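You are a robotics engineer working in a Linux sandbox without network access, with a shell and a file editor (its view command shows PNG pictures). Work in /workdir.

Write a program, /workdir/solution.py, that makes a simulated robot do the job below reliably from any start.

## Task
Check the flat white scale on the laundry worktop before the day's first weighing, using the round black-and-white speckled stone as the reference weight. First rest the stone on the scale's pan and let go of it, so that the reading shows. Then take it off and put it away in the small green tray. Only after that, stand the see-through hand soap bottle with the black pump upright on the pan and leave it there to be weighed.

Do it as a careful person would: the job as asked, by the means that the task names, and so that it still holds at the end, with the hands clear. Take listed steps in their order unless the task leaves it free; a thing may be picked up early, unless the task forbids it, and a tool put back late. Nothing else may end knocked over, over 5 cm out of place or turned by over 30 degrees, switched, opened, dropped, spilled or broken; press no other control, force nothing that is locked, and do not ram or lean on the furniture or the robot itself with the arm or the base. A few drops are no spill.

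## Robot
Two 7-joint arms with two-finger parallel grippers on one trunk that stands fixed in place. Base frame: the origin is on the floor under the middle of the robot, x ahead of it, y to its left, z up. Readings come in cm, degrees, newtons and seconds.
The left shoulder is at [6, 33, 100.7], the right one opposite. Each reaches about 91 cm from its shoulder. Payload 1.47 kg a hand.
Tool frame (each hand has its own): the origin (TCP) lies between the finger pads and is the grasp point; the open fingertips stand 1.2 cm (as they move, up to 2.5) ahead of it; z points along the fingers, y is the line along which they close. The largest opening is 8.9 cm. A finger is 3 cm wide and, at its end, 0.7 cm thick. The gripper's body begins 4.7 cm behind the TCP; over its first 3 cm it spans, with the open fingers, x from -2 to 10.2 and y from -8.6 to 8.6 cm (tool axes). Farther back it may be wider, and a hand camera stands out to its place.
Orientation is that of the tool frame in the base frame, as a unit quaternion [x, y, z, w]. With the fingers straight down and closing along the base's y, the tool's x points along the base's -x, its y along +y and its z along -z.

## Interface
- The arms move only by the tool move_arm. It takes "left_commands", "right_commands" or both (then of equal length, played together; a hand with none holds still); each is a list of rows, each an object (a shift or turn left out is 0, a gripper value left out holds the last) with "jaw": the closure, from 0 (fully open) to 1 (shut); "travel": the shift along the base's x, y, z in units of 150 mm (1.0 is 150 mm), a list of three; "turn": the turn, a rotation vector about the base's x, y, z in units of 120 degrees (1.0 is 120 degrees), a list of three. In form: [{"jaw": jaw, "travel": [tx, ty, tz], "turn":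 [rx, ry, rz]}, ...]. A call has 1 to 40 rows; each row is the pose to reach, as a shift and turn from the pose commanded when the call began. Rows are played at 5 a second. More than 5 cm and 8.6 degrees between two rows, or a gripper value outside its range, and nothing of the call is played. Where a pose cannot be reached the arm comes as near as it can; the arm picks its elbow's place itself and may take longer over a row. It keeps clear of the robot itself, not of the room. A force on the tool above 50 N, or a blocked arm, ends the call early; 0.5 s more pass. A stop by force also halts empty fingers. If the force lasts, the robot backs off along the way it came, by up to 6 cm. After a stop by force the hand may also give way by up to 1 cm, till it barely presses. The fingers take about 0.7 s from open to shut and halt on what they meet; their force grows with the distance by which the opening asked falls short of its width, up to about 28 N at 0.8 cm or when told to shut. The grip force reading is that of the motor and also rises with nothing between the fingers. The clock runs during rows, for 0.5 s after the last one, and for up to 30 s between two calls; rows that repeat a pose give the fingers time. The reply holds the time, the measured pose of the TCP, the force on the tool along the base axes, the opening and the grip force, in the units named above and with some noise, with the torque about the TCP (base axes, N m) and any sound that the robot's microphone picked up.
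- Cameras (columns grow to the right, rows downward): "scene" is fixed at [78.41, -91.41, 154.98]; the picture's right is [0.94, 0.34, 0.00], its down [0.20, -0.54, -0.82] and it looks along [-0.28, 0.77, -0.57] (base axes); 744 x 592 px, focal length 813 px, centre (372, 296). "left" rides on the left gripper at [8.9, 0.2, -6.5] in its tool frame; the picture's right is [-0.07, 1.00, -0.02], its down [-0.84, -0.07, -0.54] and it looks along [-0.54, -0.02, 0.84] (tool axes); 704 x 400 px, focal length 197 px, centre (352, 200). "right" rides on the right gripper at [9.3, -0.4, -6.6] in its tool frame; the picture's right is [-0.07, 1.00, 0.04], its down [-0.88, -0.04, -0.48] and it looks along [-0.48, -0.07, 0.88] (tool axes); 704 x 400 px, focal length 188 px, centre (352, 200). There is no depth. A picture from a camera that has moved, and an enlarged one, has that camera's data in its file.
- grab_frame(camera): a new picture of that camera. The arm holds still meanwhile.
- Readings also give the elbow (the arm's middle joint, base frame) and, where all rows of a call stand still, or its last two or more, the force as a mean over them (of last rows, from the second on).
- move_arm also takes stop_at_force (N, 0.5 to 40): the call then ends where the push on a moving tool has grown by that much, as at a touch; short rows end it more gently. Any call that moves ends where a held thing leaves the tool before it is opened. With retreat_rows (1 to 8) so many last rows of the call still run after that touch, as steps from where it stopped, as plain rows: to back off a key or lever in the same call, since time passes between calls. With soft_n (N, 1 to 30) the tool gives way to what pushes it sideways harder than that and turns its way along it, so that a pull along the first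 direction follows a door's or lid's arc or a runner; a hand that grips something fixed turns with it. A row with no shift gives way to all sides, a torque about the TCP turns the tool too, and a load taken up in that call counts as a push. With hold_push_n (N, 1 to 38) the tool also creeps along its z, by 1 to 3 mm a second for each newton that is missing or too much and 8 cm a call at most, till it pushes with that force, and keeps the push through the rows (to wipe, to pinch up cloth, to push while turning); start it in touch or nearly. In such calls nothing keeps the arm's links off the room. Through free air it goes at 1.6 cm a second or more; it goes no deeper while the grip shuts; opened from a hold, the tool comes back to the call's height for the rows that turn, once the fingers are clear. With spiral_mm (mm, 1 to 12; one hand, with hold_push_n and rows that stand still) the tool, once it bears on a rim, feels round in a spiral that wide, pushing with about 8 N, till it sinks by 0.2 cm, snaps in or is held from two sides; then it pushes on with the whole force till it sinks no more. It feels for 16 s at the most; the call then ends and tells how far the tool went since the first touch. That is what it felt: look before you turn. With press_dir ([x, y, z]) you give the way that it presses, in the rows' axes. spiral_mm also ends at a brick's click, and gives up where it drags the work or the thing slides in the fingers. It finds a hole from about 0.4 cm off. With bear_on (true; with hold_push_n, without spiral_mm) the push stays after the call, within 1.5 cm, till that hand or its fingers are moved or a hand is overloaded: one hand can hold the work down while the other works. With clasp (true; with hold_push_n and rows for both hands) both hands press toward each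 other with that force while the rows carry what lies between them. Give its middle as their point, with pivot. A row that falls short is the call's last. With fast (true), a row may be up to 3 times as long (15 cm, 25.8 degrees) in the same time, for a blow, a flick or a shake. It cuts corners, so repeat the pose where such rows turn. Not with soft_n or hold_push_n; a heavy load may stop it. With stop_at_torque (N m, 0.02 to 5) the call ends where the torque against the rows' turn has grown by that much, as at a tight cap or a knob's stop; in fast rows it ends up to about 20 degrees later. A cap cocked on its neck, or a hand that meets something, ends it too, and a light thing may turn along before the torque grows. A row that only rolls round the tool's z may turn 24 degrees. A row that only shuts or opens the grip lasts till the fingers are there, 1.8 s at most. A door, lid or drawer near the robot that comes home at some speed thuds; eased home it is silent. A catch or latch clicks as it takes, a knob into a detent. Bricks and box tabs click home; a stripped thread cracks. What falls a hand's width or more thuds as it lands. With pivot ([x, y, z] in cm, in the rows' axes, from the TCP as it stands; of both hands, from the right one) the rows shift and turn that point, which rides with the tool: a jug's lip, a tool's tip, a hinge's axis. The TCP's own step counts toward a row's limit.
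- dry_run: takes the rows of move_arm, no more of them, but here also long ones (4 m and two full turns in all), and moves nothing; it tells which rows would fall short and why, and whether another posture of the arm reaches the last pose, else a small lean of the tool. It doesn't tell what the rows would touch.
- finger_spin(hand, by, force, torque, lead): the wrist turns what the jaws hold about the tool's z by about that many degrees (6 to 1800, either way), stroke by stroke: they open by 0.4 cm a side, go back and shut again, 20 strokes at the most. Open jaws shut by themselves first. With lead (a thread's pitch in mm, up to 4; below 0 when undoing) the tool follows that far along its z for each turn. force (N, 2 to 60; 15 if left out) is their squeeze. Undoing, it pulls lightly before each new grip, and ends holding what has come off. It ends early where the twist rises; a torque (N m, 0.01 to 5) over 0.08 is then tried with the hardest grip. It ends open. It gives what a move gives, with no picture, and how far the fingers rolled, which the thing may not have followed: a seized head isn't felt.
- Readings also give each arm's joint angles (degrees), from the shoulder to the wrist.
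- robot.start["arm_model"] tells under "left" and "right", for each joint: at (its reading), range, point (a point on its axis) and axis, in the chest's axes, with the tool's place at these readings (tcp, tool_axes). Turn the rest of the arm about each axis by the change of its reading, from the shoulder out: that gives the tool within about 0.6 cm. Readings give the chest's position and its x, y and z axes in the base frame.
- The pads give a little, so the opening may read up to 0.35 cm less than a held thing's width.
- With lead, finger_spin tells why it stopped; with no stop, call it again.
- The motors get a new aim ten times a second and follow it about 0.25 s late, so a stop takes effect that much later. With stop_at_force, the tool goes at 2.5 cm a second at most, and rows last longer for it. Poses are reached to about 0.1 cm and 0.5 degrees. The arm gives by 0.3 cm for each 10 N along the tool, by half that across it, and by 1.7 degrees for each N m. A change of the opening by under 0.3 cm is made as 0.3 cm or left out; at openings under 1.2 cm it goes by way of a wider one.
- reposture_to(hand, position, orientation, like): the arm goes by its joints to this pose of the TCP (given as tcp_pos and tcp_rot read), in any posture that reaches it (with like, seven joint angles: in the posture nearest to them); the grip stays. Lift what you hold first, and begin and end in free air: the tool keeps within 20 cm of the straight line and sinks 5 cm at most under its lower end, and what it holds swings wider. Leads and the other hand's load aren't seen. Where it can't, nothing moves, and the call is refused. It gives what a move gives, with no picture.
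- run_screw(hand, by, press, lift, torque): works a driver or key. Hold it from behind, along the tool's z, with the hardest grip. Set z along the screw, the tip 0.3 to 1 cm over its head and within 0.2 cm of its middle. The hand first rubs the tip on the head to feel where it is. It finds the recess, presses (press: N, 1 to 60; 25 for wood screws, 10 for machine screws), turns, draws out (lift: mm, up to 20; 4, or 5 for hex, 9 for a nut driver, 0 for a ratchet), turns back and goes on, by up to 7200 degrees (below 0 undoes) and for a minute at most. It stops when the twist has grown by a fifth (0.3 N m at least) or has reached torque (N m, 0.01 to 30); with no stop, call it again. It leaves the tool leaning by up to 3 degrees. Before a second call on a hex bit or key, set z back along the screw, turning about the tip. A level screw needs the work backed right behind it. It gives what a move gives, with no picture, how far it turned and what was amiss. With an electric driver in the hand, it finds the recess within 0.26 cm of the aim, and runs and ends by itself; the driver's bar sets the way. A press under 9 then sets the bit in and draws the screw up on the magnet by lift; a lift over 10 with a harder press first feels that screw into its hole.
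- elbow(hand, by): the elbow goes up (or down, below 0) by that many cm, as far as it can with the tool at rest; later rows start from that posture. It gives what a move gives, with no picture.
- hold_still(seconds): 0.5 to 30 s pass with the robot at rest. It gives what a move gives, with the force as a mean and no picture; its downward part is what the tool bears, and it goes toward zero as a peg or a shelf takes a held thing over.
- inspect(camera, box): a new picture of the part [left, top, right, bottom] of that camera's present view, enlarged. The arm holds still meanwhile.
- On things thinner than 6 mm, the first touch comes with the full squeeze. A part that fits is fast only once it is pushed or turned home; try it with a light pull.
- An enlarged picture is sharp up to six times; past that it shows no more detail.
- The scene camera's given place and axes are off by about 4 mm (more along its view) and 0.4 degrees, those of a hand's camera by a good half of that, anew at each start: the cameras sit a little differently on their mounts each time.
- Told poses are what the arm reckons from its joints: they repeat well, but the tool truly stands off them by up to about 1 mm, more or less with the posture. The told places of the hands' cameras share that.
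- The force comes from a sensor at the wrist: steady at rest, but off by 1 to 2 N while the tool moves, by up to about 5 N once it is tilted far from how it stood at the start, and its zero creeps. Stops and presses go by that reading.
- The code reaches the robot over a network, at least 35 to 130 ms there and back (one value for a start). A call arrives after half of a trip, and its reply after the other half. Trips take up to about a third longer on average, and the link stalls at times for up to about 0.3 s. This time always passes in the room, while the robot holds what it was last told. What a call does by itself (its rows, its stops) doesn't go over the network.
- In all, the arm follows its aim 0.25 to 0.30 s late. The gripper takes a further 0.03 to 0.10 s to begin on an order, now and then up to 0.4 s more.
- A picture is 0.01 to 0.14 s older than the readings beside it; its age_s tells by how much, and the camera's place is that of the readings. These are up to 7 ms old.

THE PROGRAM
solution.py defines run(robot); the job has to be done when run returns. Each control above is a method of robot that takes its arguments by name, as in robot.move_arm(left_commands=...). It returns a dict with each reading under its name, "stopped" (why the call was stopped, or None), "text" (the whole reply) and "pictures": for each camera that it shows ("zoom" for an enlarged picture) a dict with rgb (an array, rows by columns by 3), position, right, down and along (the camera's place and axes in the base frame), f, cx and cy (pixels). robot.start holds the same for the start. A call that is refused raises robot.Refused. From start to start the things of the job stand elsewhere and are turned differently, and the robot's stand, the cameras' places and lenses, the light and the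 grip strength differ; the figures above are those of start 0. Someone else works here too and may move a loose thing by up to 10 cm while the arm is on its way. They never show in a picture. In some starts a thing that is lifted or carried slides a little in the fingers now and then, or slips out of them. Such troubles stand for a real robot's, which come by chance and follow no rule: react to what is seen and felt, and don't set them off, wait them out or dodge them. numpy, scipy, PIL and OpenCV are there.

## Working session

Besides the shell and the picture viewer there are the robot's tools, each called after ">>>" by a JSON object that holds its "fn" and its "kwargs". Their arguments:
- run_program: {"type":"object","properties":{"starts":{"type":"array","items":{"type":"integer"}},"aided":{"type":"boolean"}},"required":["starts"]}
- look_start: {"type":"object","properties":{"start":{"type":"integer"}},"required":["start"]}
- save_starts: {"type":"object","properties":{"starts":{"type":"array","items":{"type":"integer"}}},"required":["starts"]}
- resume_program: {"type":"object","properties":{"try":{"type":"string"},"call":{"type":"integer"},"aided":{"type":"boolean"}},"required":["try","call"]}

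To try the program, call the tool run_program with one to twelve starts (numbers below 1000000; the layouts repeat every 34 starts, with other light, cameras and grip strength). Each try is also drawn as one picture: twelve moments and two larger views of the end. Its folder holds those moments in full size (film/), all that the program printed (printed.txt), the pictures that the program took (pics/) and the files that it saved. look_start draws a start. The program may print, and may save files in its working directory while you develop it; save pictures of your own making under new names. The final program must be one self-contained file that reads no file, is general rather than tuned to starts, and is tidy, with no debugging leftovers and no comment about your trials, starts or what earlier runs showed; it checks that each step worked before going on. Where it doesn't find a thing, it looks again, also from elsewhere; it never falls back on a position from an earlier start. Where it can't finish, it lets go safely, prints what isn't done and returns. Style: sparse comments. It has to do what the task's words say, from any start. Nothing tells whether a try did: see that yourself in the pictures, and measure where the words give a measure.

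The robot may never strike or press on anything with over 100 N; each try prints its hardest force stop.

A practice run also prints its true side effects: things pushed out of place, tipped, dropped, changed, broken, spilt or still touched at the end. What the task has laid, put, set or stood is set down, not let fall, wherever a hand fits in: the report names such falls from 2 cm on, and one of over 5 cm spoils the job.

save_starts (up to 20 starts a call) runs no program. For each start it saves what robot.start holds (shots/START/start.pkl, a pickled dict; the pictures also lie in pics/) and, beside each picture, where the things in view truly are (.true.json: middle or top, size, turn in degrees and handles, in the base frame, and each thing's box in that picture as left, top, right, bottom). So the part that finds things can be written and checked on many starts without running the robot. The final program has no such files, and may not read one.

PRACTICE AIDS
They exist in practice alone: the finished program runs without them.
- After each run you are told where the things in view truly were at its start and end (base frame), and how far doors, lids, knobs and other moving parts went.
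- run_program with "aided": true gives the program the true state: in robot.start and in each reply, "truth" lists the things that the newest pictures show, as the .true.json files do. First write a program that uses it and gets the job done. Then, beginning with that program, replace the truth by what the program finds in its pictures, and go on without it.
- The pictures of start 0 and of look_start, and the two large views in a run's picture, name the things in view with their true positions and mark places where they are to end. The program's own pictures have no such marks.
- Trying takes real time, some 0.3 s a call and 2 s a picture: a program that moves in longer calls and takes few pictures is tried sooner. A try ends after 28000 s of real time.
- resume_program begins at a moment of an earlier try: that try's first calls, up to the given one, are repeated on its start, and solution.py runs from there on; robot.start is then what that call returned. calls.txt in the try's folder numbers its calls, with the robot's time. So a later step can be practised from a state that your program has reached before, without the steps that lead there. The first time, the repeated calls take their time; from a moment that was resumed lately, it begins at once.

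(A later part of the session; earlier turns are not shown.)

View /workdir/dev/a.png

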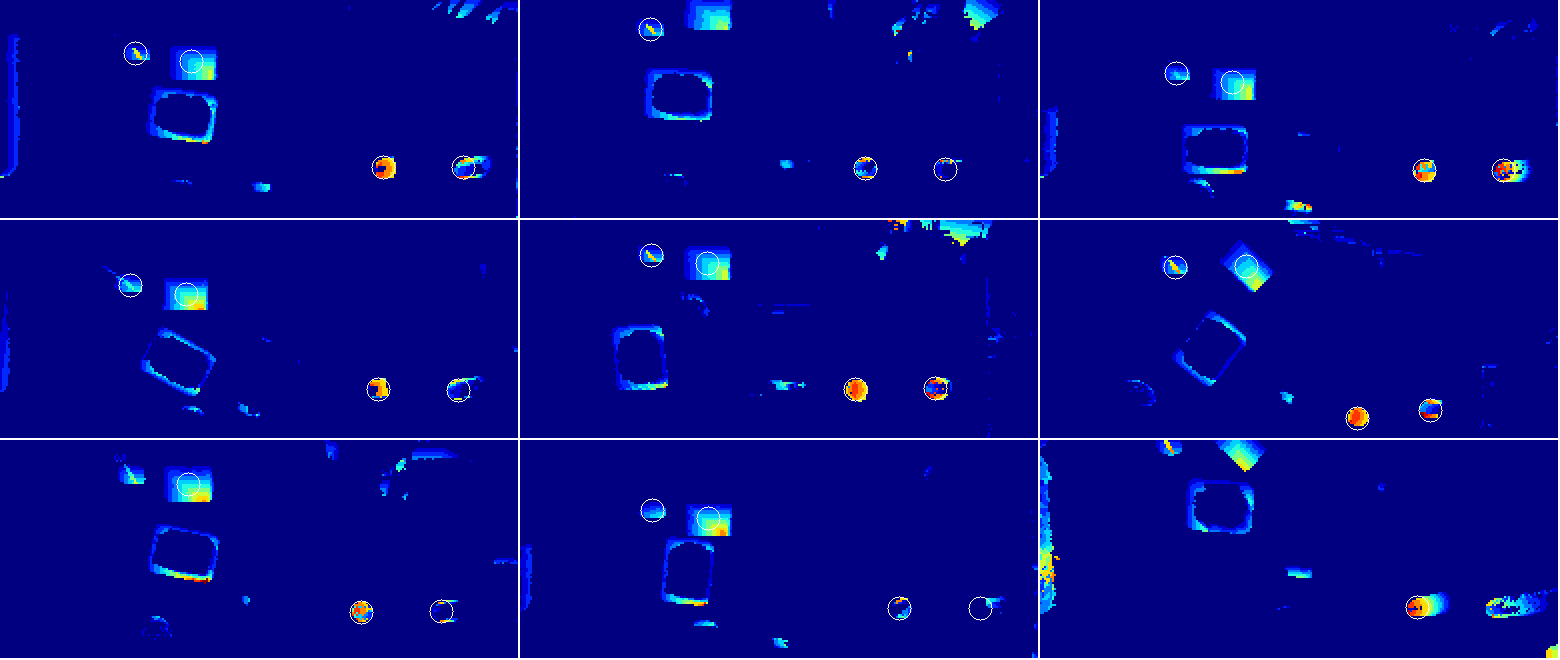

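```bash
cd /workdir && ls dev runs | head -80 && cat dev/p1_view.py
```

```text
dev:
a.png
b.png
common.py
edges.pkl
f1.py
lib0.py
o.txt
p1_view.py
p2_find.py
see.py
t_cal.py
t_cl.py
t_edge.py
t_find.py
t_rim.py

runs:
003_start0
007_start102
007_start115
007_start120
008_start103
008_start109
008_start112
008_start113
008_start120
008_start123
008_start127
008_start128
"""Check the scale with the stone, put the stone in the tray, stand the soap bottle on the pan.

Lengths are in cm and angles in radians, in the robot's base frame.
"""
from dataclasses import dataclass, replace
from itertools import product

import cv2
import numpy as np
from scipy.spatial.transform import Rotation

UP = np.array([0.0, 0.0, 1.0])
DEG = np.pi / 180

USUAL_LEVEL = 90.0
WORKTOP_DEPTH = 60.0
SCALE_HALF, SCALE_HEIGHT, PAN_OFFSET = (11.0, 8.5), 1.8, 1.8
TRAY_HALF, TRAY_HEIGHT, TRAY_FLOOR = (7.5, 5.5), 1.6, 0.4
STONE_RADIUS, STONE_WAIST = 3.9, 2.2
BOTTLE_RADIUS, BOTTLE_HEIGHT, NOZZLE_LENGTH = 2.9, 20.7, 4.8


# ---------------------------------------------------------------- geometry

def ramp(x, zero, one):
    return np.clip((x - zero) / (one - zero), 0, 1)


def wrap(angle):
    return (angle + np.pi) % (2 * np.pi) - np.pi


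def norm(v):
    return np.sqrt(np.einsum("...i,...i", v, v))


def unit(v):
    return v / np.maximum(norm(v), 1e-9)[..., None]


def heading(angle):
    return np.stack([np.cos(angle), np.sin(angle), np.zeros_like(angle)], -1)


def bearing(v):
    return np.arctan2(v[..., 1], v[..., 0])


def lattice(*axes):
    return np.array(list(product(*map(np.atleast_1d, axes))), float)


def ring(radius, z, count=12):
    return radius * heading(np.arange(count) * 2 * np.pi / count) + z * UP


def border(half, grow, z):
    along = np.linspace(-0.8, 0.8, 5)
    a, b = half[0] + grow, half[1] + grow
    return np.vstack([lattice(a * along, [-b, b], z), lattice([-a, a], b * along, z)])


def placed(poses, points):
    """Points given in a thing's own axes, for poses (x, y, z, yaw)."""
    poses, points = np.asarray(poses, float)[..., None, :], np.asarray(points, float)
    ahead, left = heading(poses[..., 3]), heading(poses[..., 3] + np.pi / 2)
    return poses[..., :3] + points[..., :1] * ahead + points[..., 1:2] * left + points[..., 2:3] * UP


def relative(pose, points):
    axes = np.array([heading(pose[3]), heading(pose[3] + np.pi / 2), UP])
    return (np.asarray(points)[..., :3] - pose[:3]) @ axes.T


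# ---------------------------------------------------------------- pictures

def blur(image, sigma):
    return cv2.GaussianBlur(image, (0, 0), sigma)


def roughness(light, sigma, window):
    """Log contrast of a pattern that varies in both directions, so that plain edges don't count."""
    grain = np.sqrt(np.maximum(cv2.cornerMinEigenVal(blur(light, sigma), 3), 1e-8))
    coded = np.clip(np.log(grain) * 30 + 280, 0, 255).astype(np.uint8)
    return cv2.medianBlur(coded, window).astype(np.float32) / 30


class Picture:
    def __init__(self, pic):
        self.pos = np.array(pic["position"], float)
        self.axes = np.array([pic["right"], pic["down"], pic["along"]], float)
        self.f, self.centre = pic["f"], np.array([pic["cx"], pic["cy"]]) - 0.5
        self.rgb = np.asarray(pic["rgb"], np.float32)
        self.light = np.log(self.rgb.mean(2) + 10)

    def pixel(self, points):
        d = (np.asarray(points) - self.pos) @ self.axes.T
        uv = self.centre + self.f * d[..., :2] / np.maximum(d[..., 2:], 1e-3)
        return np.clip(uv, -1e4, 1e4)

    def sample(self, image, points):
        """The image's values where the points show; NaN outside it."""
        uv = self.pixel(points).astype(np.float32)
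        rows = uv.reshape(-1, uv.shape[-2], 2)
        parts = [cv2.remap(image, rows[i:i + 30000], None, cv2.INTER_LINEAR, borderValue=np.nan)
                 for i in range(0, len(rows), 30000)]
        return np.concatenate(parts).reshape(uv.shape[:-1])


class View(Picture):
    """A picture's features, relative to the granite; NaN where the robot hides the room."""

    def __init__(self, pic, robot_balls=()):
        super().__init__(pic)
        rows, cols = np.indices(self.light.shape)
        rays = unit((np.dstack([cols, rows]) - self.centre) / self.f @ self.axes[:2] + self.axes[2])
        hidden = np.zeros(self.light.shape, bool)
        for *centre, radius in robot_balls:
            offset = centre - self.pos
            if norm(offset) > radius + 2:
                hidden |= rays @ offset > np.sqrt(offset @ offset - radius ** 2)

        reach = (USUAL_LEVEL - self.pos[2]) / np.minimum(rays[..., 2], -1e-3)
        speckle = roughness(self.light, 0.6, 7)
        mottle = np.where(self.f / reach > 7, roughness(self.light, 1.8, 11) + 0.6, roughness(self.light, 1.1, 7))
        soft = np.log(blur(self.rgb, 1.2) + 10)
        red, blue, tone = soft[..., 0] - soft[..., 1], soft[..., 2] - soft[..., 1], blur(self.light, 0.7)

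        ground = self.pos + rays * reach[..., None]
        lit = ~hidden & (norm(ground[..., :2]) < 140) & (blur(tone, 3) > np.percentile(tone, 90) - 1.0)
        if lit.sum() < 500:
            lit[:] = True
        granite = lit & (speckle >= np.percentile(speckle[lit], 85))
        plain = (lit & (np.abs(red - np.median(red[granite])) < 0.05)) * np.exp(2 * speckle).astype(np.float32)
        teal = blur(plain * red, 20) / (blur(plain, 20) + 1e-6) - blur(red, 1.2)
        for feature in (speckle, mottle, red, blue, teal, tone):
            feature -= np.median(feature[granite])
            feature[hidden] = np.nan

        colour = np.hypot(red, blue)
        self.speckle, self.mottle, self.red, self.tone = speckle, mottle, red, tone
        self.mottled = ramp(mottle, 0.1, 1.0) * ramp(blur(tone, 2.5), 0.4, -0.2)
        self.rough = ramp(speckle, -1.5, -0.6)
        self.dark = ramp(tone, -0.5, -1.2)
        self.pale = (1 - self.rough) * ramp(tone, -0.8, -0.3)
        self.granite = self.rough * ramp(tone, -1.4, -0.9) * ramp(colour, 0.10, 0.04)
        self.vivid = ramp(np.maximum(red, 0) - np.minimum(red, blue), 0.25, 0.5)
        self.green = ramp(-red, 0.03, 0.16) * ramp(blue, 0.15, 0.08) * ramp(tone, -1.4, -0.9)
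        self.amber = ramp(np.minimum(red - blue, 4 * red), 0.02, 0.2) * ramp(red - blue, 1.0, 0.7)
        self.foreign = np.max([ramp(teal, 0.008, 0.022) * ramp(speckle, -1.6, -1.1), ramp(colour, 0.15, 0.3), self.dark], 0)
```

```bash
cd /workdir && cat dev/p2_find.py
```

```text
# ---------------------------------------------------------------- finding things

def seen(views, feature, points, axis=UP, aside=0.0, unseen=np.nan):
    """A feature's mean over a set of points, shifted across each line of sight by `aside`."""
    total = count = 0
    for view in views:
        at = points + aside * unit(np.cross(axis, points[..., :1, :] - view.pos)) if aside else points
        value = view.sample(getattr(view, feature), at)
        total, count = total + np.nan_to_num(value), count + np.isfinite(value)
    shown = (count > 0).sum(-1)
    mean = (total / np.maximum(count, 1)).sum(-1) / np.maximum(shown, 1)
    return np.where(shown > 0.4 * points.shape[-2], mean, unseen)


def climb(score, pose, step=1.0, turn=0.0):
    moves = lattice([0, -1, 1], [0, -1, 1], 0, [0, -turn, turn] if turn else 0)
    for _ in range(40):
        trials = pose + step * moves
        values = np.nan_to_num(score(trials), nan=-1.0)
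        pose = trials[values.argmax()]
        if values.argmax() == 0:
            step /= 2
            if step < 0.06:
                break
    return values.max(), pose


def peaks(score, spots, yaws, count, apart=6.0):
    poses = np.vstack([np.c_[spots, np.full(len(spots), yaw)] for yaw in yaws])
    values = np.nan_to_num(score(poses), nan=-1.0)
    for _ in range(count):
        pose = poses[values.argmax()]
        values[norm(poses[:, :2] - pose[:2]) < apart] = -2.0
        yield pose


def strongest(results):
    return max(results, key=lambda result: result[0])


def find_scale(views, spots):
    """The yaw points from the display to the pan."""
    def part(poses, feature, points, **options):
        return seen(views, feature, placed(poses, points + SCALE_HEIGHT * UP), **options)

    def slab(poses):
        face = np.vstack([border(SCALE_HALF, -1.0, 0), lattice([-3, 2, 7], [-4, 4], 0)])
        return part(poses, "pale", face) * part(poses, "rough", border(SCALE_HALF, 1.0, 0))

    def controls(poses):
        button = np.array([-8.5, -5.4, 0.0])
        spot = part(poses, "tone", button + ring(1.5, 0)) - part(poses, "tone", button + ring(0.6, 0, 8))
        window = (part(poses, "red", lattice([-10.3, -6.4], [-2, 0, 2], 0))
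                  - part(poses, "red", lattice([-9, -7.8], [-2.2, -1.6, 2.1, 2.7], 0)))
        return np.nan_to_num(np.tanh(1.5 * spot)) + np.nan_to_num(np.tanh(12 * window))

    def whole(poses):
        return slab(poses) * (0.4 + 0.3 * controls(poses))

    slabs = [climb(slab, pose, turn=0.1)[1] for pose in peaks(slab, spots, np.arange(12) * 15 * DEG, 4)]
    return strongest(climb(whole, pose + [0, 0, 0, flip], turn=0.1) for pose in slabs for flip in (0, np.pi))


def find_tray(views, spots):
    def score(poses, gap=0.5):
        def part(feature, points):
            return seen(views, feature, placed(poses, points))
        inside = np.vstack([border(TRAY_HALF, -gap, TRAY_HEIGHT), lattice([-5.5, 5.5], [-2, 2], 1.0)])
        step = part("green", inside) - part("green", border(TRAY_HALF, gap, TRAY_HEIGHT))
        return step * ramp(part("rough", border(TRAY_HALF, 2.0, 0.5)), 0.1, 0.5)

    rough = peaks(lambda poses: score(poses, 1.2), spots, np.arange(12) * 15 * DEG, 3)
    return strongest(climb(score, pose, turn=0.12) for pose in rough)


def find_stone(views, spots):
    def score(poses):
        inside = placed(poses, np.vstack([ring(1.2, 3.0, 6), ring(3.0, 2.4, 16)]))
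        around = placed(poses, ring(5.0, STONE_WAIST, 16))
        mottled = seen(views, "mottled", inside) - seen(views, "mottled", around)
        return mottled * ramp(seen(views, "tone", around) - seen(views, "tone", inside), -0.1, 0.3)

    return strongest(climb(score, pose) for pose in peaks(score, spots, [0.0], 4))


def stone_outline(first, second, pose):
    """The stone's rim, as the border of what two pictures disagree about on the ground."""
    ticks = np.arange(-9, 9, 0.05)
    grid = (pose[:3] + lattice(ticks, ticks, 0)).reshape(len(ticks), len(ticks), 3)

    def mismatch(rise):
        a, b = (picture.sample(picture.light, grid + rise * UP) for picture in (first, second))
        both = np.isfinite(a + b)
        a, b = (both * (blur(g, 0.9) - blur(g, 4)) for g in (np.where(both, a, 4), np.where(both, b, 4)))
        return np.minimum(blur((a - b) ** 2, 1) / (blur(a * a + b * b, 1) + 0.003), 1)

    rise = min(np.arange(-0.6, 0.61, 0.06), key=lambda r: mismatch(r).mean())
    angles, radii = np.arange(180) * 2 * DEG, np.arange(0, 8.5, 0.05)
    cells = (heading(angles)[:, None, 1::-1] * radii[:, None] - ticks[0]) / 0.05
    polar = cv2.remap(blur(mismatch(rise), 2.5), cells.astype(np.float32), None, cv2.INTER_LINEAR)
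    inside = ramp(polar, 0.3, 0.65)
    step = cv2.filter2D(inside, -1, np.r_[np.ones(10), 0, -np.ones(10)][None] / 10)
    waves = np.array([np.ones(180)] + [f(k * angles) for k in (1, 2, 3, 4) for f in (np.cos, np.sin)])

    def sharpness(shapes):
        at = np.clip(np.rint(shapes @ waves / 0.05).astype(int), 0, len(radii) - 1)
        return step[np.arange(180), at].mean(-1) - 0.5 * (shapes[..., 5:] ** 2).sum(-1)

    shifts, ovals = np.arange(-2.4, 2.5, 0.3), [-0.3, 0, 0.3]
    shapes = lattice([3.9, 4.3, 4.7], shifts, shifts, ovals, ovals, 0, 0, 0, 0)
    shape = shapes[sharpness(shapes).argmax()]
    for size in np.repeat([0.12, 0.05, 0.02], 15):
        shapes = shape + size * np.vstack([np.zeros(9), np.eye(9), -np.eye(9)])
        shape = shapes[sharpness(shapes).argmax()]
    shade = pose[:3] + rise * UP + (shape @ waves - 0.1)[:, None] * heading(angles)
    eye = np.where((heading(angles) @ (second.pos - first.pos) > 0)[:, None], first.pos, second.pos)
    rim = shade + (eye - shade) * (STONE_WAIST - rise) / (eye - shade)[:, 2:]
    return sharpness(shape), rim


def bottle_score(views, poses, lying):
    axis = heading(poses[:, None, 3]) if lying else UP

    def part(feature, heights, aside=0.0):
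        along = lattice(heights, 0, BOTTLE_RADIUS) if lying else lattice(0, 0, heights)
        return seen(views, feature, placed(poses, along), axis, aside)

    def stands_out(feature, heights, inner, outer):
        inside = (part(feature, heights, inner) + part(feature, heights, -inner)) / 2
        return inside - 0.4 * (part(feature, heights, outer) + part(feature, heights, -outer))

    soap = stands_out("amber", np.arange(0.5, 12, 1.5), 2.1, 3.3)
    collar = stands_out("dark", [16.2, 17.0, 17.8], 0.8, 2.0)
    pump = np.nan_to_num(0.75 * collar, nan=0.2) + np.nan_to_num(0.25 * part("dark", [19.7, 20.3]), nan=0.1)
    return np.maximum(soap, 0) * (0.15 + 0.85 * pump) * (1 - 0.5 * part("dark", np.arange(1, 12, 2.0)))


def find_bottle(views, spots, lying=False):
    """The yaw is the nozzle's when it stands, and points from foot to pump when it lies."""
    def score(poses):
        return bottle_score(views, poses, lying)

    yaws = np.arange(36) * 10 * DEG if lying else [0.0]
    value, pose = strongest(climb(score, p, turn=0.08 * lying) for p in peaks(score, spots, yaws, 6, 3.0))
    if not lying:
        turned = pose + lattice(0, 0, 0, np.arange(48) * 7.5 * DEG)
        nozzle = placed(turned, lattice(np.linspace(1.5, 4.2, 7), 0, 20.2))
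        on, left, right = (seen(views, "tone", nozzle, heading(turned[:, None, 3]), aside, 0.0)
                           for aside in (0.0, 0.9, -0.9))
        pose = turned[np.argmax(np.minimum(left, right) - 2 * on)]
    return value, pose


def find_dispensers(views, spots, facing):
    """Canisters on stands, each by the place of its white spout."""
    def canister(poses):
        def vivid(points, unseen):
            return seen(views, "vivid", placed(poses, points), unseen=unseen)
        front = vivid(lattice(6, [-6, -4, 3, 4.5, 6], [17.5, 19, 20.5]), np.nan)
        return front - vivid(lattice(6, [-5, 0, 5], 14), 0.0) - 0.5 * vivid(lattice(5, [-8.5, 8.5], [17.5, 20]), 0.0)

    def whole(poses):
        spout = placed(poses, lattice(0, 0, np.linspace(14.5, 18.5, 5)))
        on, left, right = (seen(views, "tone", spout, UP, aside) for aside in (0.0, 1.4, -1.4))
        body = (seen(views, "tone", spout, UP, 0.45) + seen(views, "tone", spout, UP, -0.45) + on) / 3
        lever = seen(views, "dark", placed(poses, lattice(1, [-3.5, -2, -0.5], 21.8)), unseen=0.5)
        return 0.4 * canister(poses) + 0.45 * np.tanh(2 * body - left - right) + 0.15 * lever

    def refine(pose):
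        nearby = placed(pose, lattice(np.arange(-4, 4.1, 0.5), np.arange(-3, 3.1, 0.5), 0))
        return climb(whole, next(peaks(whole, nearby, [facing], 1)), 0.4)

    return [refine(pose) for pose in peaks(canister, spots, [facing], 3, 13.0)]


def clutter_heights(views, grid):
    """How high each cell is filled with something that every view sees as unlike the granite."""
    filled, heights = np.ones(grid.shape[:2], bool), np.zeros(grid.shape[:2])
    for z in np.arange(0.5, 12):
        looks = np.array([view.sample(view.foreign, grid + z * UP) for view in views])
        count = np.isfinite(looks).sum(0)
        filled &= (count >= 2) & (np.nansum(looks, 0) > 0.65 * count) & (np.nan_to_num(looks, nan=1).min(0) > 0.1)
        heights += filled
    return heights


def find_edge(views, level):
    """The worktop's frame: on its front edge, with x toward the wall."""
    grid = lattice(np.arange(-90.0, 150), np.arange(-150.0, 150), level).reshape(240, 300, 3)
    points, votes = [], []
    for view in views:
        granite = view.sample(view.granite, grid)
        clear = np.isfinite(granite) & (norm(grid - view.pos) < 2.2 * (view.pos[2] - level))
        points.append(grid[clear])
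        votes.append(cv2.morphologyEx(np.nan_to_num(granite), cv2.MORPH_OPEN, np.ones((5, 5)))[clear])
    points, votes = np.concatenate(points), np.concatenate(votes)
    results, at = [], np.arange(20, 100)
    for angle in np.arange(-135, 136) * DEG:
        total = np.cumsum(np.bincount(np.clip(points @ heading(angle), 0, 120).astype(int), votes, 121))
        step = total[at + 4] + total[at + 12] - 2 * total[at] - 3 * (total[at] - total[at - 20])
        results.append((step.max(), np.r_[(at[step.argmax()] + 1) * heading(angle) + level * UP, angle]))
    return strongest(results)[1]


def find_level(views, worktop, lateral):
    """The height at which the granite's pattern agrees between the views."""
    patch = placed(worktop, lattice(np.arange(3, 38, 0.25), lateral + np.arange(-35, 35, 0.25), 0))

    def agreement(rise):
        grain = [view.sample(view.tone, patch.reshape(140, 280, 3) + rise * UP) for view in views]
        grain = [np.sign(np.nan_to_num(blur(g, 1.0) - blur(g, 3.0))) for g in grain]
        return sum((a * b).sum() for a, b in zip(grain, grain[1:]))

    rise = max(np.arange(-6, 6.1, 0.4), key=agreement)
    return worktop[2] + max(rise + np.arange(-0.3, 0.31, 0.05), key=agreement)


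def camera_error(shots, width):
    """How far a hand's camera sits from its told place, in tool axes, from the fingers' edges."""
    edges, outward = [], []
    for side in (-1, 1):
        inner = side * width / 2
        for points, way in ((lattice(np.linspace(-1.1, 1.1, 6), inner, 1.2), (0, -side, 1)),
                            (lattice(-1.58, inner, np.linspace(-2, 0.8, 6)), (-1, -side, 0)),
                            (lattice(1.45, inner + side * np.linspace(0.15, 0.45, 4), 1.12), (0.7, 0, 0.7)),
                            (lattice(1.58, inner + side * 0.6, np.linspace(0.4, 0.8, 4)), (0, side, 0))):
            edges.append(points)
            outward.append(0.05 * np.tile(way, (len(points), 1)))
    edges, outward = np.vstack(edges), np.vstack(outward)
    error = np.zeros(3)
    for step in (0.1, 0.02):
        errors = error + step * lattice(*[np.arange(-8, 9)] * 3)
        contrast = 0
        for picture, tcp, axes in shots:
            light = blur(picture.light, 0.7)
            bright, dark = (picture.sample(light, tcp + (edges + way - errors[:, None]) @ axes.T)
                            for way in (outward, -outward))
            contrast += np.tanh(np.nan_to_num(bright - dark)).mean(1) / len(shots)
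        error = errors[np.argmax(contrast - 0.03 * norm(errors) ** 2)]
    return error + [0.15, 0, -0.1] if np.max(contrast) > 0.15 else np.zeros(3)
```

```bash
cd /workdir && cat dev/common.py dev/lib0.py dev/t_find.py dev/t_cl.py; cat solution.py | tail -150
```

```text
import pickle, json, numpy as np, cv2, glob, os
def load(s):
    d=pickle.load(open(f'/workdir/shots/{s}/start.pkl','rb'))
    T={}
    for c in ('left','right','scene'):
        for t in json.load(open(f'/workdir/shots/{s}/pics/000_{c}.true.json'))['things']:
            T[t['name']]=t
    return d,T
def sheet(ims,cols,path,scale=1):
    h=max(i.shape[0] for i in ims); w=max(i.shape[1] for i in ims)
    rows=(len(ims)+cols-1)//cols
    S=np.zeros((rows*h,cols*w,3),np.uint8)
    for k,i in enumerate(ims):
        if i.ndim==2: i=np.dstack([i]*3)
        S[k//cols*h:k//cols*h+i.shape[0],k%cols*w:k%cols*w+i.shape[1]]=i
    if scale!=1: S=cv2.resize(S,None,fx=scale,fy=scale,interpolation=cv2.INTER_AREA if scale<1 else cv2.INTER_CUBIC)
    cv2.imwrite(path,S[...,::-1])
def tri(pics,uvs):
    A=np.zeros((3,3)); b=np.zeros(3)
    for c,(u,v) in zip(pics,uvs):
        r=c['along']+c['right']*(u-c['cx'])/c['f']+c['down']*(v-c['cy'])/c['f']; r/=np.linalg.norm(r)
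        M=np.eye(3)-np.outer(r,r); A+=M; b+=M@c['position']
    return np.linalg.solve(A,b)
def surveys():
    out={}
    for f in sorted(glob.glob('/workdir/runs/*/survey.pkl')):
        o=pickle.load(open(f,'rb')); o['P']={k:p for k,p,_ in o['pics']}; o['R']={k:r for k,p,r in o['pics']}
        o['T']={t['name']:t for t in o['truth']}; o['z']=o['T']['massage stone']['foot_top_z'][0]
        out[int(f.split('start')[-1].split('/')[0])]=o
    return out
import numpy as np, cv2, pickle, time
from scipy.spatial.transform import Rotation as Rot, Slerp
def tool(az,tilt,roll=0):
    a,t=np.radians([az,tilt])
    z=np.array([np.cos(a)*np.sin(t),np.sin(a)*np.sin(t),-np.cos(t)])
    x=np.array([np.cos(a)*np.cos(t),np.sin(a)*np.cos(t),np.sin(t)])
    return Rot.from_matrix(np.c_[x,np.cross(z,x),z])*Rot.from_rotvec([0,0,np.radians(roll)])
class Arm:
    def __init__(s,robot,side): s.r=robot; s.side=side; s.last=robot.start
    @property
    def p(s): return np.array(s.last[s.side+'_tcp_pos'],float)
    @property
    def R(s): return Rot.from_quat(s.last[s.side+'_tcp_rot'])
    def rows(s,p,R,step=3.0,jaw=None):
        d=np.array(p)-s.p; w=np.degrees((R*s.R.inv()).as_rotvec())
        n=int(max(1,np.ceil(np.linalg.norm(d)/step),np.ceil(np.linalg.norm(w)/8)))
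        rows=[dict(travel=list(map(float,d*k/n/15)),turn=list(map(float,w*k/n/120))) for k in range(1,n+1)]
        if jaw is not None:
            for r in rows: r['jaw']=jaw
        return rows
    def go(s,p,R=None,step=3.0,jaw=None,**kw):
        s.last=s.r.move_arm(**{s.side+'_commands':s.rows(p,R if R is not None else s.R,step,jaw)},**kw); return s.last
    def jaw(s,j):
        s.last=s.r.move_arm(**{s.side+'_commands':[dict(jaw=j)]*3}); return s.last
    def brief(s,tag):
        l=s.last; k=s.side
        print(tag,'t',l['time'],l[k+'_tcp_pos'],'F',l[k+'_contact_force'],'T',l[k+'_ft_torque'],'w',l[k+'_grip_width'],l[k+'_grasp_force'],'q',l[k+'_joint angles'],'stop',l['stopped'],list(l.get('pictures',{})))
from common import *; import sys,time
exec(open('p1_view.py').read()+open('p2_find.py').read())
np.set_printoptions(precision=1,suppress=True)
def truth(T):
    sc=T['bench scale pan']; a=(sc['yaw']+90)*DEG
    return dict(scale=np.r_[(np.array(sc['top'])-1.8*heading(a))[:2],a],tray=np.r_[T['trinket tray']['centre'][:2],T['trinket tray']['yaw']*DEG],stone=np.r_[T['massage stone']['centre'][:2],0],bottle=np.r_[T['hand soap bottle']['centre'][:2],(T['hand soap bottle']['yaw']-72)*DEG])
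F=dict(scale=find_scale,tray=find_tray,stone=find_stone,bottle=find_bottle)
def ev(s,V,W,T,R):
    lat=relative(W,T['bench scale pan']['top'])[1]
    spots=placed(W,lattice(np.arange(0,54,2.),lat+np.arange(-60,61,2.),0)); tr=truth(T)
    for k,f in F.items():
        v,p=f(V,spots); e=norm(p[:2]-tr[k][:2]); da=wrap(p[3]-tr[k][2]) if k!='tray' else wrap(2*(p[3]-tr[k][2]))/2
        v2,p2=f(V,spots[norm(spots[:,:2]-tr[k][:2])>14]); 
        if norm(p2[:2]-tr[k][:2])<5: v2=0
        R.setdefault(k,[]).append((s,v,v2,e,abs(da/DEG)))
def rep(R):
    for k,r in R.items():
        r=np.array(r); print(k,'score min/5%%/med %.2f %.2f %.2f'%tuple(np.percentile(r[:,1],[0,5,50])),'rival med/95/max %.2f %.2f %.2f'%tuple(np.percentile(r[:,2],[50,95,100])),'err med/95/max %.2f %.2f %.2f'%tuple(np.percentile(r[:,3],[50,95,100])),'ang',np.percentile(r[:,4],[50,95,100]),'bad',[(int(x[0]),round(float(x[1]),2),round(float(x[3]),1)) for x in r if x[3]>3 or (x[4]>15 and k!='bottle')])
def balls(r,side):
    R=Rotation.from_quat(r[side+'_tcp_rot']); B=[(x,s*y,z,rad) for s in(-1,1) for x,y,z,rad in [(-.8,4.9,.4,1.2),(.8,4.9,.4,1.2),(0,5,-1,1.8),(0,5.3,-3,1.7),(0,6.5,-5,1.8),(0,7.5,-7,1.6),(0,3,-7.5,2.8),(0,0,-7.5,2.8)]]
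    B=np.array(B,float); return np.c_[R.apply(B[:,:3])+r[side+'_tcp_pos'],B[:,3]]
if __name__=='__main__':
  R={}; t0=time.time()
  if sys.argv[1]=='scene':
    E=pickle.load(open('edges.pkl','rb'))
    for s in range(100):
        d,T=load(s); V={c:View(p,np.vstack([balls(d,'left'),balls(d,'right')])) for c,p in d['pictures'].items()}
        W=find_edge(V.values(),90.); a,e=E[s%34] if s%34!=7 else (-.02,48)
        if abs(W[3]-a)>4*DEG or abs(norm(W[:2])-e)>4: print('edge',s,W[3]/DEG,norm(W[:2]),a/DEG,e)
        W[2]=T['massage stone']['foot_top_z'][0]
        ev(s,[V['scene']],W,T,R)
  else:
    for s,o in surveys().items():
        V=[View(o['P'][k],balls(o['R'][k],o['side'])) for k in ('st-36','st-18','st0','st18')]
        W=find_edge(V,90.); lat=relative(W,o['T']['bench scale pan']['top'])[1]; W[2]=find_level(V,W,lat)
        ev(s,V,W,o['T'],R)
        spots=placed(W,lattice(np.arange(16,50,1.5),lat+np.arange(-70,71,1.5),0))
        D=find_dispensers(V+[View(o['P']['scene0'])],spots,W[3]); taps=[t['centre'] for t in o['truth'] if t['name'].endswith('tap')]
        print(s,'lvl %.2f'%(W[2]-o['z']),round(W[3]/DEG),round(norm(W[:2])),[(round(float(v),2),min([relative(p,t)[:2] for t in taps] or [np.ones(2)*99],key=norm)) for v,p in D])
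  rep(R); print(time.time()-t0)
from t_find import *
ims=[]
for s,o in surveys().items():
    V=[View(o['P'][k],balls(o['R'][k],o['side'])) for k in ('st-36','st-18','st0','st18')]
    W=find_edge(V,90.); lat=relative(W,o['T']['bench scale pan']['top'])[1]; W[2]=find_level(V,W,lat)
    g=placed(W,lattice(np.arange(55,0,-.5),lat+np.arange(65,-65,-.5),0)).reshape(110,260,3)
    H=clutter_heights(V,g); im=cv2.applyColorMap((H*21).astype(np.uint8),cv2.COLORMAP_JET)[...,::-1].copy(); im[:,-1]=255; im[-1]=255
    im=cv2.resize(im,None,fx=2,fy=2,interpolation=0)
    for t in o['truth']:
        if t['name'].split()[-1] in ('beaker','stamp','pad'):
            r=relative(W,t['centre']); cv2.circle(im,(int((65-r[1]+lat)*4),int((55-r[0])*4)),12,(255,255,255))
    ims.append(im)
sheet(ims,3,'a.png')
PAN_OFFSET = 1.8
UP = np.array([0.0, 0.0, 1.0])

def blur(a, sigma):
    return cv2.GaussianBlur(a, (0, 0), sigma)

def ramp(x, lo, hi):
    return np.clip((x - lo) / (hi - lo), 0, 1)

def heading(angle):
    return np.stack([np.cos(angle), np.sin(angle), np.zeros_like(angle)], -1)

def log_median(a, size):
    coded = np.clip(np.log(a + 1e-4) * 30 + 280, 0, 255).astype(np.uint8)
    return (cv2.medianBlur(coded, size).astype(np.float32) - 280) / 30

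class View:
    def __init__(self, pic, level=90.0):
        self.pos = np.array(pic["position"], float)
        self.axes = np.array([pic["right"], pic["down"], pic["along"]], float)
        self.f, self.centre = pic["f"], np.array([pic["cx"], pic["cy"]]) - 0.5
        self.rgb = pic["rgb"]
        rgb = np.asarray(pic["rgb"], np.float32)
        self.shape = rgb.shape[:2]
        self.lum = np.log(rgb.mean(2) + 10)
        grain = np.sqrt(np.maximum(cv2.cornerMinEigenVal(blur(self.lum, 0.6), 3), 0))
        self.speckle = log_median(grain, 7)
        soft = np.log(blur(rgb, 1.5) + 10)
        self.red, self.blue = soft[..., 0] - soft[..., 1], soft[..., 2] - soft[..., 1]
        self.tone = blur(self.lum, 1.5)
        rows, cols = np.indices(self.shape)
        near = np.linalg.norm(self.on_plane(np.dstack([cols, rows]), level)[..., :2], axis=2) < 130
        lit = near & (self.tone > np.percentile(self.tone, 90) - 1.0)
        granite = lit & (self.speckle >= np.percentile(self.speckle[lit], 88))
        self.ref = [np.median(m[granite]) for m in (self.speckle, self.red, self.blue, self.tone)]
        self.lum = self.lum - self.ref[3]
        for m in (self.speckle, self.red, self.blue, self.tone):
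            m -= np.median(m[granite])
        self.rough = ramp(self.speckle, -1.7, -0.9) * ramp(self.tone, -1.5, -1.0)
        self.granite = self.rough * ramp(np.hypot(self.red, self.blue), 0.12, 0.06)

    def pixel(self, points):
        d = (np.asarray(points) - self.pos) @ self.axes.T
        uv = self.centre + self.f * d[..., :2] / np.maximum(d[..., 2:], 1e-3)
        return np.where(d[..., 2:] > 1, np.clip(uv, -1e4, 1e4), -1e4)

    def on_plane(self, uv, z):
        ray = ((uv - self.centre) / self.f) @ self.axes[:2] + self.axes[2]
        return self.pos + ray * (z - self.pos[2]) / np.minimum(ray[..., 2:], -1e-3)

    def sample(self, image, points, outside=0.0):
        uv = self.pixel(points).astype(np.float32)
        flat = uv.reshape(-1, uv.shape[-2], 2)
        out = cv2.remap(np.asarray(image, np.float32), flat, None, cv2.INTER_LINEAR, borderValue=outside)
        return out.reshape(uv.shape[:-1])

def plane(centre, half, step, z):
    t = np.arange(-half, half + step / 2, step)
    x, y = np.meshgrid(centre[0] + t, centre[1] + t, indexing="ij")
    return np.dstack([x, y, np.full_like(x, z)])

def find_edge(views, level):
    grid = plane((30, 0), 120, 1.0, level)
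    xy, sign = [], []
    for view in views:
        g = view.sample(view.granite, grid, np.nan)
        ok = np.isfinite(g) & (np.linalg.norm(grid - view.pos, axis=2) < 2.2 * (view.pos[2] - level))
        xy.append(grid[ok])
        sign.append(g[ok] - 0.4)
    xy, sign = np.concatenate(xy), np.concatenate(sign)
    best = (-np.inf,)
    for angle in np.radians(np.arange(-135, 136, 1.0)):
        depth = np.clip(xy @ heading(angle), 0, 120).astype(int)
        total = np.cumsum(np.bincount(depth, sign, 121))
        at = np.arange(20, 100)
        behind, before = total[at + 10] - total[at], total[at - 10] - total[at]
        step = np.minimum(behind, before) + 0.5 * (behind + before)
        best = max(best, (step.max(), angle, at[step.argmax()] + 1.0))
    return best
import numpy as np, cv2, pickle, time
from scipy.spatial.transform import Rotation as Rot, Slerp
def tool(az,tilt,roll=0):
    a,t=np.radians([az,tilt])
    z=np.array([np.cos(a)*np.sin(t),np.sin(a)*np.sin(t),-np.cos(t)])
    x=np.array([np.cos(a)*np.cos(t),np.sin(a)*np.cos(t),np.sin(t)])
    return Rot.from_matrix(np.c_[x,np.cross(z,x),z])*Rot.from_rotvec([0,0,np.radians(roll)])
class Arm:
    def __init__(s,robot,side): s.r=robot; s.side=side; s.last=robot.start
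    @property
    def p(s): return np.array(s.last[s.side+'_tcp_pos'],float)
    @property
    def R(s): return Rot.from_quat(s.last[s.side+'_tcp_rot'])
    def rows(s,p,R,step=3.0,jaw=None):
        d=np.array(p)-s.p; w=np.degrees((R*s.R.inv()).as_rotvec())
        n=int(max(1,np.ceil(np.linalg.norm(d)/step),np.ceil(np.linalg.norm(w)/8)))
        rows=[dict(travel=list(map(float,d*k/n/15)),turn=list(map(float,w*k/n/120))) for k in range(1,n+1)]
        if jaw is not None:
            for r in rows: r['jaw']=jaw
        return rows
    def go(s,p,R=None,step=3.0,jaw=None,**kw):
        s.last=s.r.move_arm(**{s.side+'_commands':s.rows(p,R if R is not None else s.R,step,jaw)},**kw); return s.last
    def jaw(s,j):
        s.last=s.r.move_arm(**{s.side+'_commands':[dict(jaw=j)]*3}); return s.last
    def brief(s,tag):
        l=s.last; k=s.side
        if l['stopped']: print(tag,'t',l['time'],l[k+'_tcp_pos'],'F',l[k+'_contact_force'],'T',l[k+'_ft_torque'],'w',l[k+'_grip_width'],l[k+'_grasp_force'],'q',l[k+'_joint angles'],'stop',l['stopped'],list(l.get('pictures',{})))
SH={'left':np.array([6,33,100.7]),'right':np.array([6,-33,100.7])}
def run(robot):
    TT={}; out={'start':robot.start,'pics':[]}
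    def note(rep):
        for t in rep.get('truth',[]):
            TT[(t['name'],tuple(np.round(np.array(t.get('centre',t.get('top')))/3)))]=t
    def pic(tag,cam,box=None):
        rep=robot.inspect(camera=cam,box=box) if box else robot.grab_frame(camera=cam)
        note(rep); p=rep['pictures']['zoom' if box else cam]; out['pics'].append((tag,p,dict(a.last,pictures=None,truth=None,text=None))); return p
    note(robot.start)
    T={t['name']:t for t in robot.start['truth']}
    z=T['massage stone']['foot_top_z'][0]
    _,ang,d=find_edge([View(p) for p in robot.start['pictures'].values()],z)
    n=heading(ang); t=heading(ang+np.pi/2); out['edge']=(ang,d)
    pan=np.array(T['bench scale pan']['top']); S=np.array(T['massage stone']['centre'])
    side=min(SH,key=lambda k:np.linalg.norm(SH[k]-pan)); other='left' if side=='right' else 'right'; out['side']=side
    o=Arm(robot,other); a=Arm(robot,side)
    v=o.p-SH[other]; az=np.radians(30 if other=='left' else -30)
    o.go([*o.p[:2],max(o.p[2],120)])
    o.go(SH[other]+27*heading(az)+[0,0,21],Rot.from_rotvec([0,0,az-np.arctan2(v[1],v[0])])*o.R); o.brief('park')
    a.go([*a.p[:2],max(a.p[2],119)])
    m=robot.start['arm_model'][side]; roll=-m['at'][6]*np.array(m['axis'][6]); k=int(abs(m['at'][6])/20)+1
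    roll=np.array([0,0,roll[2]])
    a.last=robot.move_arm(**{side+'_commands':[dict(turn=list(map(float,roll*i/k/120))) for i in range(1,k+1)]}); a.brief('roll')
    for off in (-36,-18,0,18,36):
        P=t*(pan@t+off)+n*(d+6)+UP*(z+28)
        while np.linalg.norm((P-SH[side])[:2])<35: P+=n
        v=P-SH[side]; az=np.degrees(np.arctan2(v[1],v[0])); az=(az+np.degrees(ang))/2
        a.go(P,tool(az,32),4); a.brief(f'st{off} {np.linalg.norm(a.p-P):.1f}')
        pic(f'st{off}',side)
        if off==0: pic('scene0','scene')
    v=S-SH[side]; az=np.degrees(np.arctan2(v[1],v[0])); tilt=float(np.clip(np.linalg.norm(v[:2])-30,0,25)); R=tool(az,tilt)
    C=S+UP*19+heading(np.radians(az))*(20-tilt)*.25; P=C-R.apply([9,0,-6.5])
    a.go([*P[:2],a.p[2]],R,4)
    for k,dy in enumerate((0,5)):
        a.go(P+R.apply([0,dy,0]),R); a.brief('stone')
        p=pic(f'stonefull{k}',side); u,w=View(p).pixel(S); h=p['f']*7.5/19
        pic(f'stone{k}',side,[int(u-h*1.76),max(0,int(w-h)),int(u+h*1.76),int(w+h)])
    a.go([*P[:2],z+28],R,4)
    if d-n@SH[side]>35 and np.linalg.norm(S[:2]-SH[side][:2])>40:
        for k,off in enumerate((10,-10)):
            a.go(t*(SH[side]@t+off)+n*(d+0)+UP*(z+34),tool(np.degrees(ang),105),4); pic(f'up{k}',side)
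    out['truth']=list(TT.values())
    pickle.dump(out,open('survey.pkl','wb'))
```

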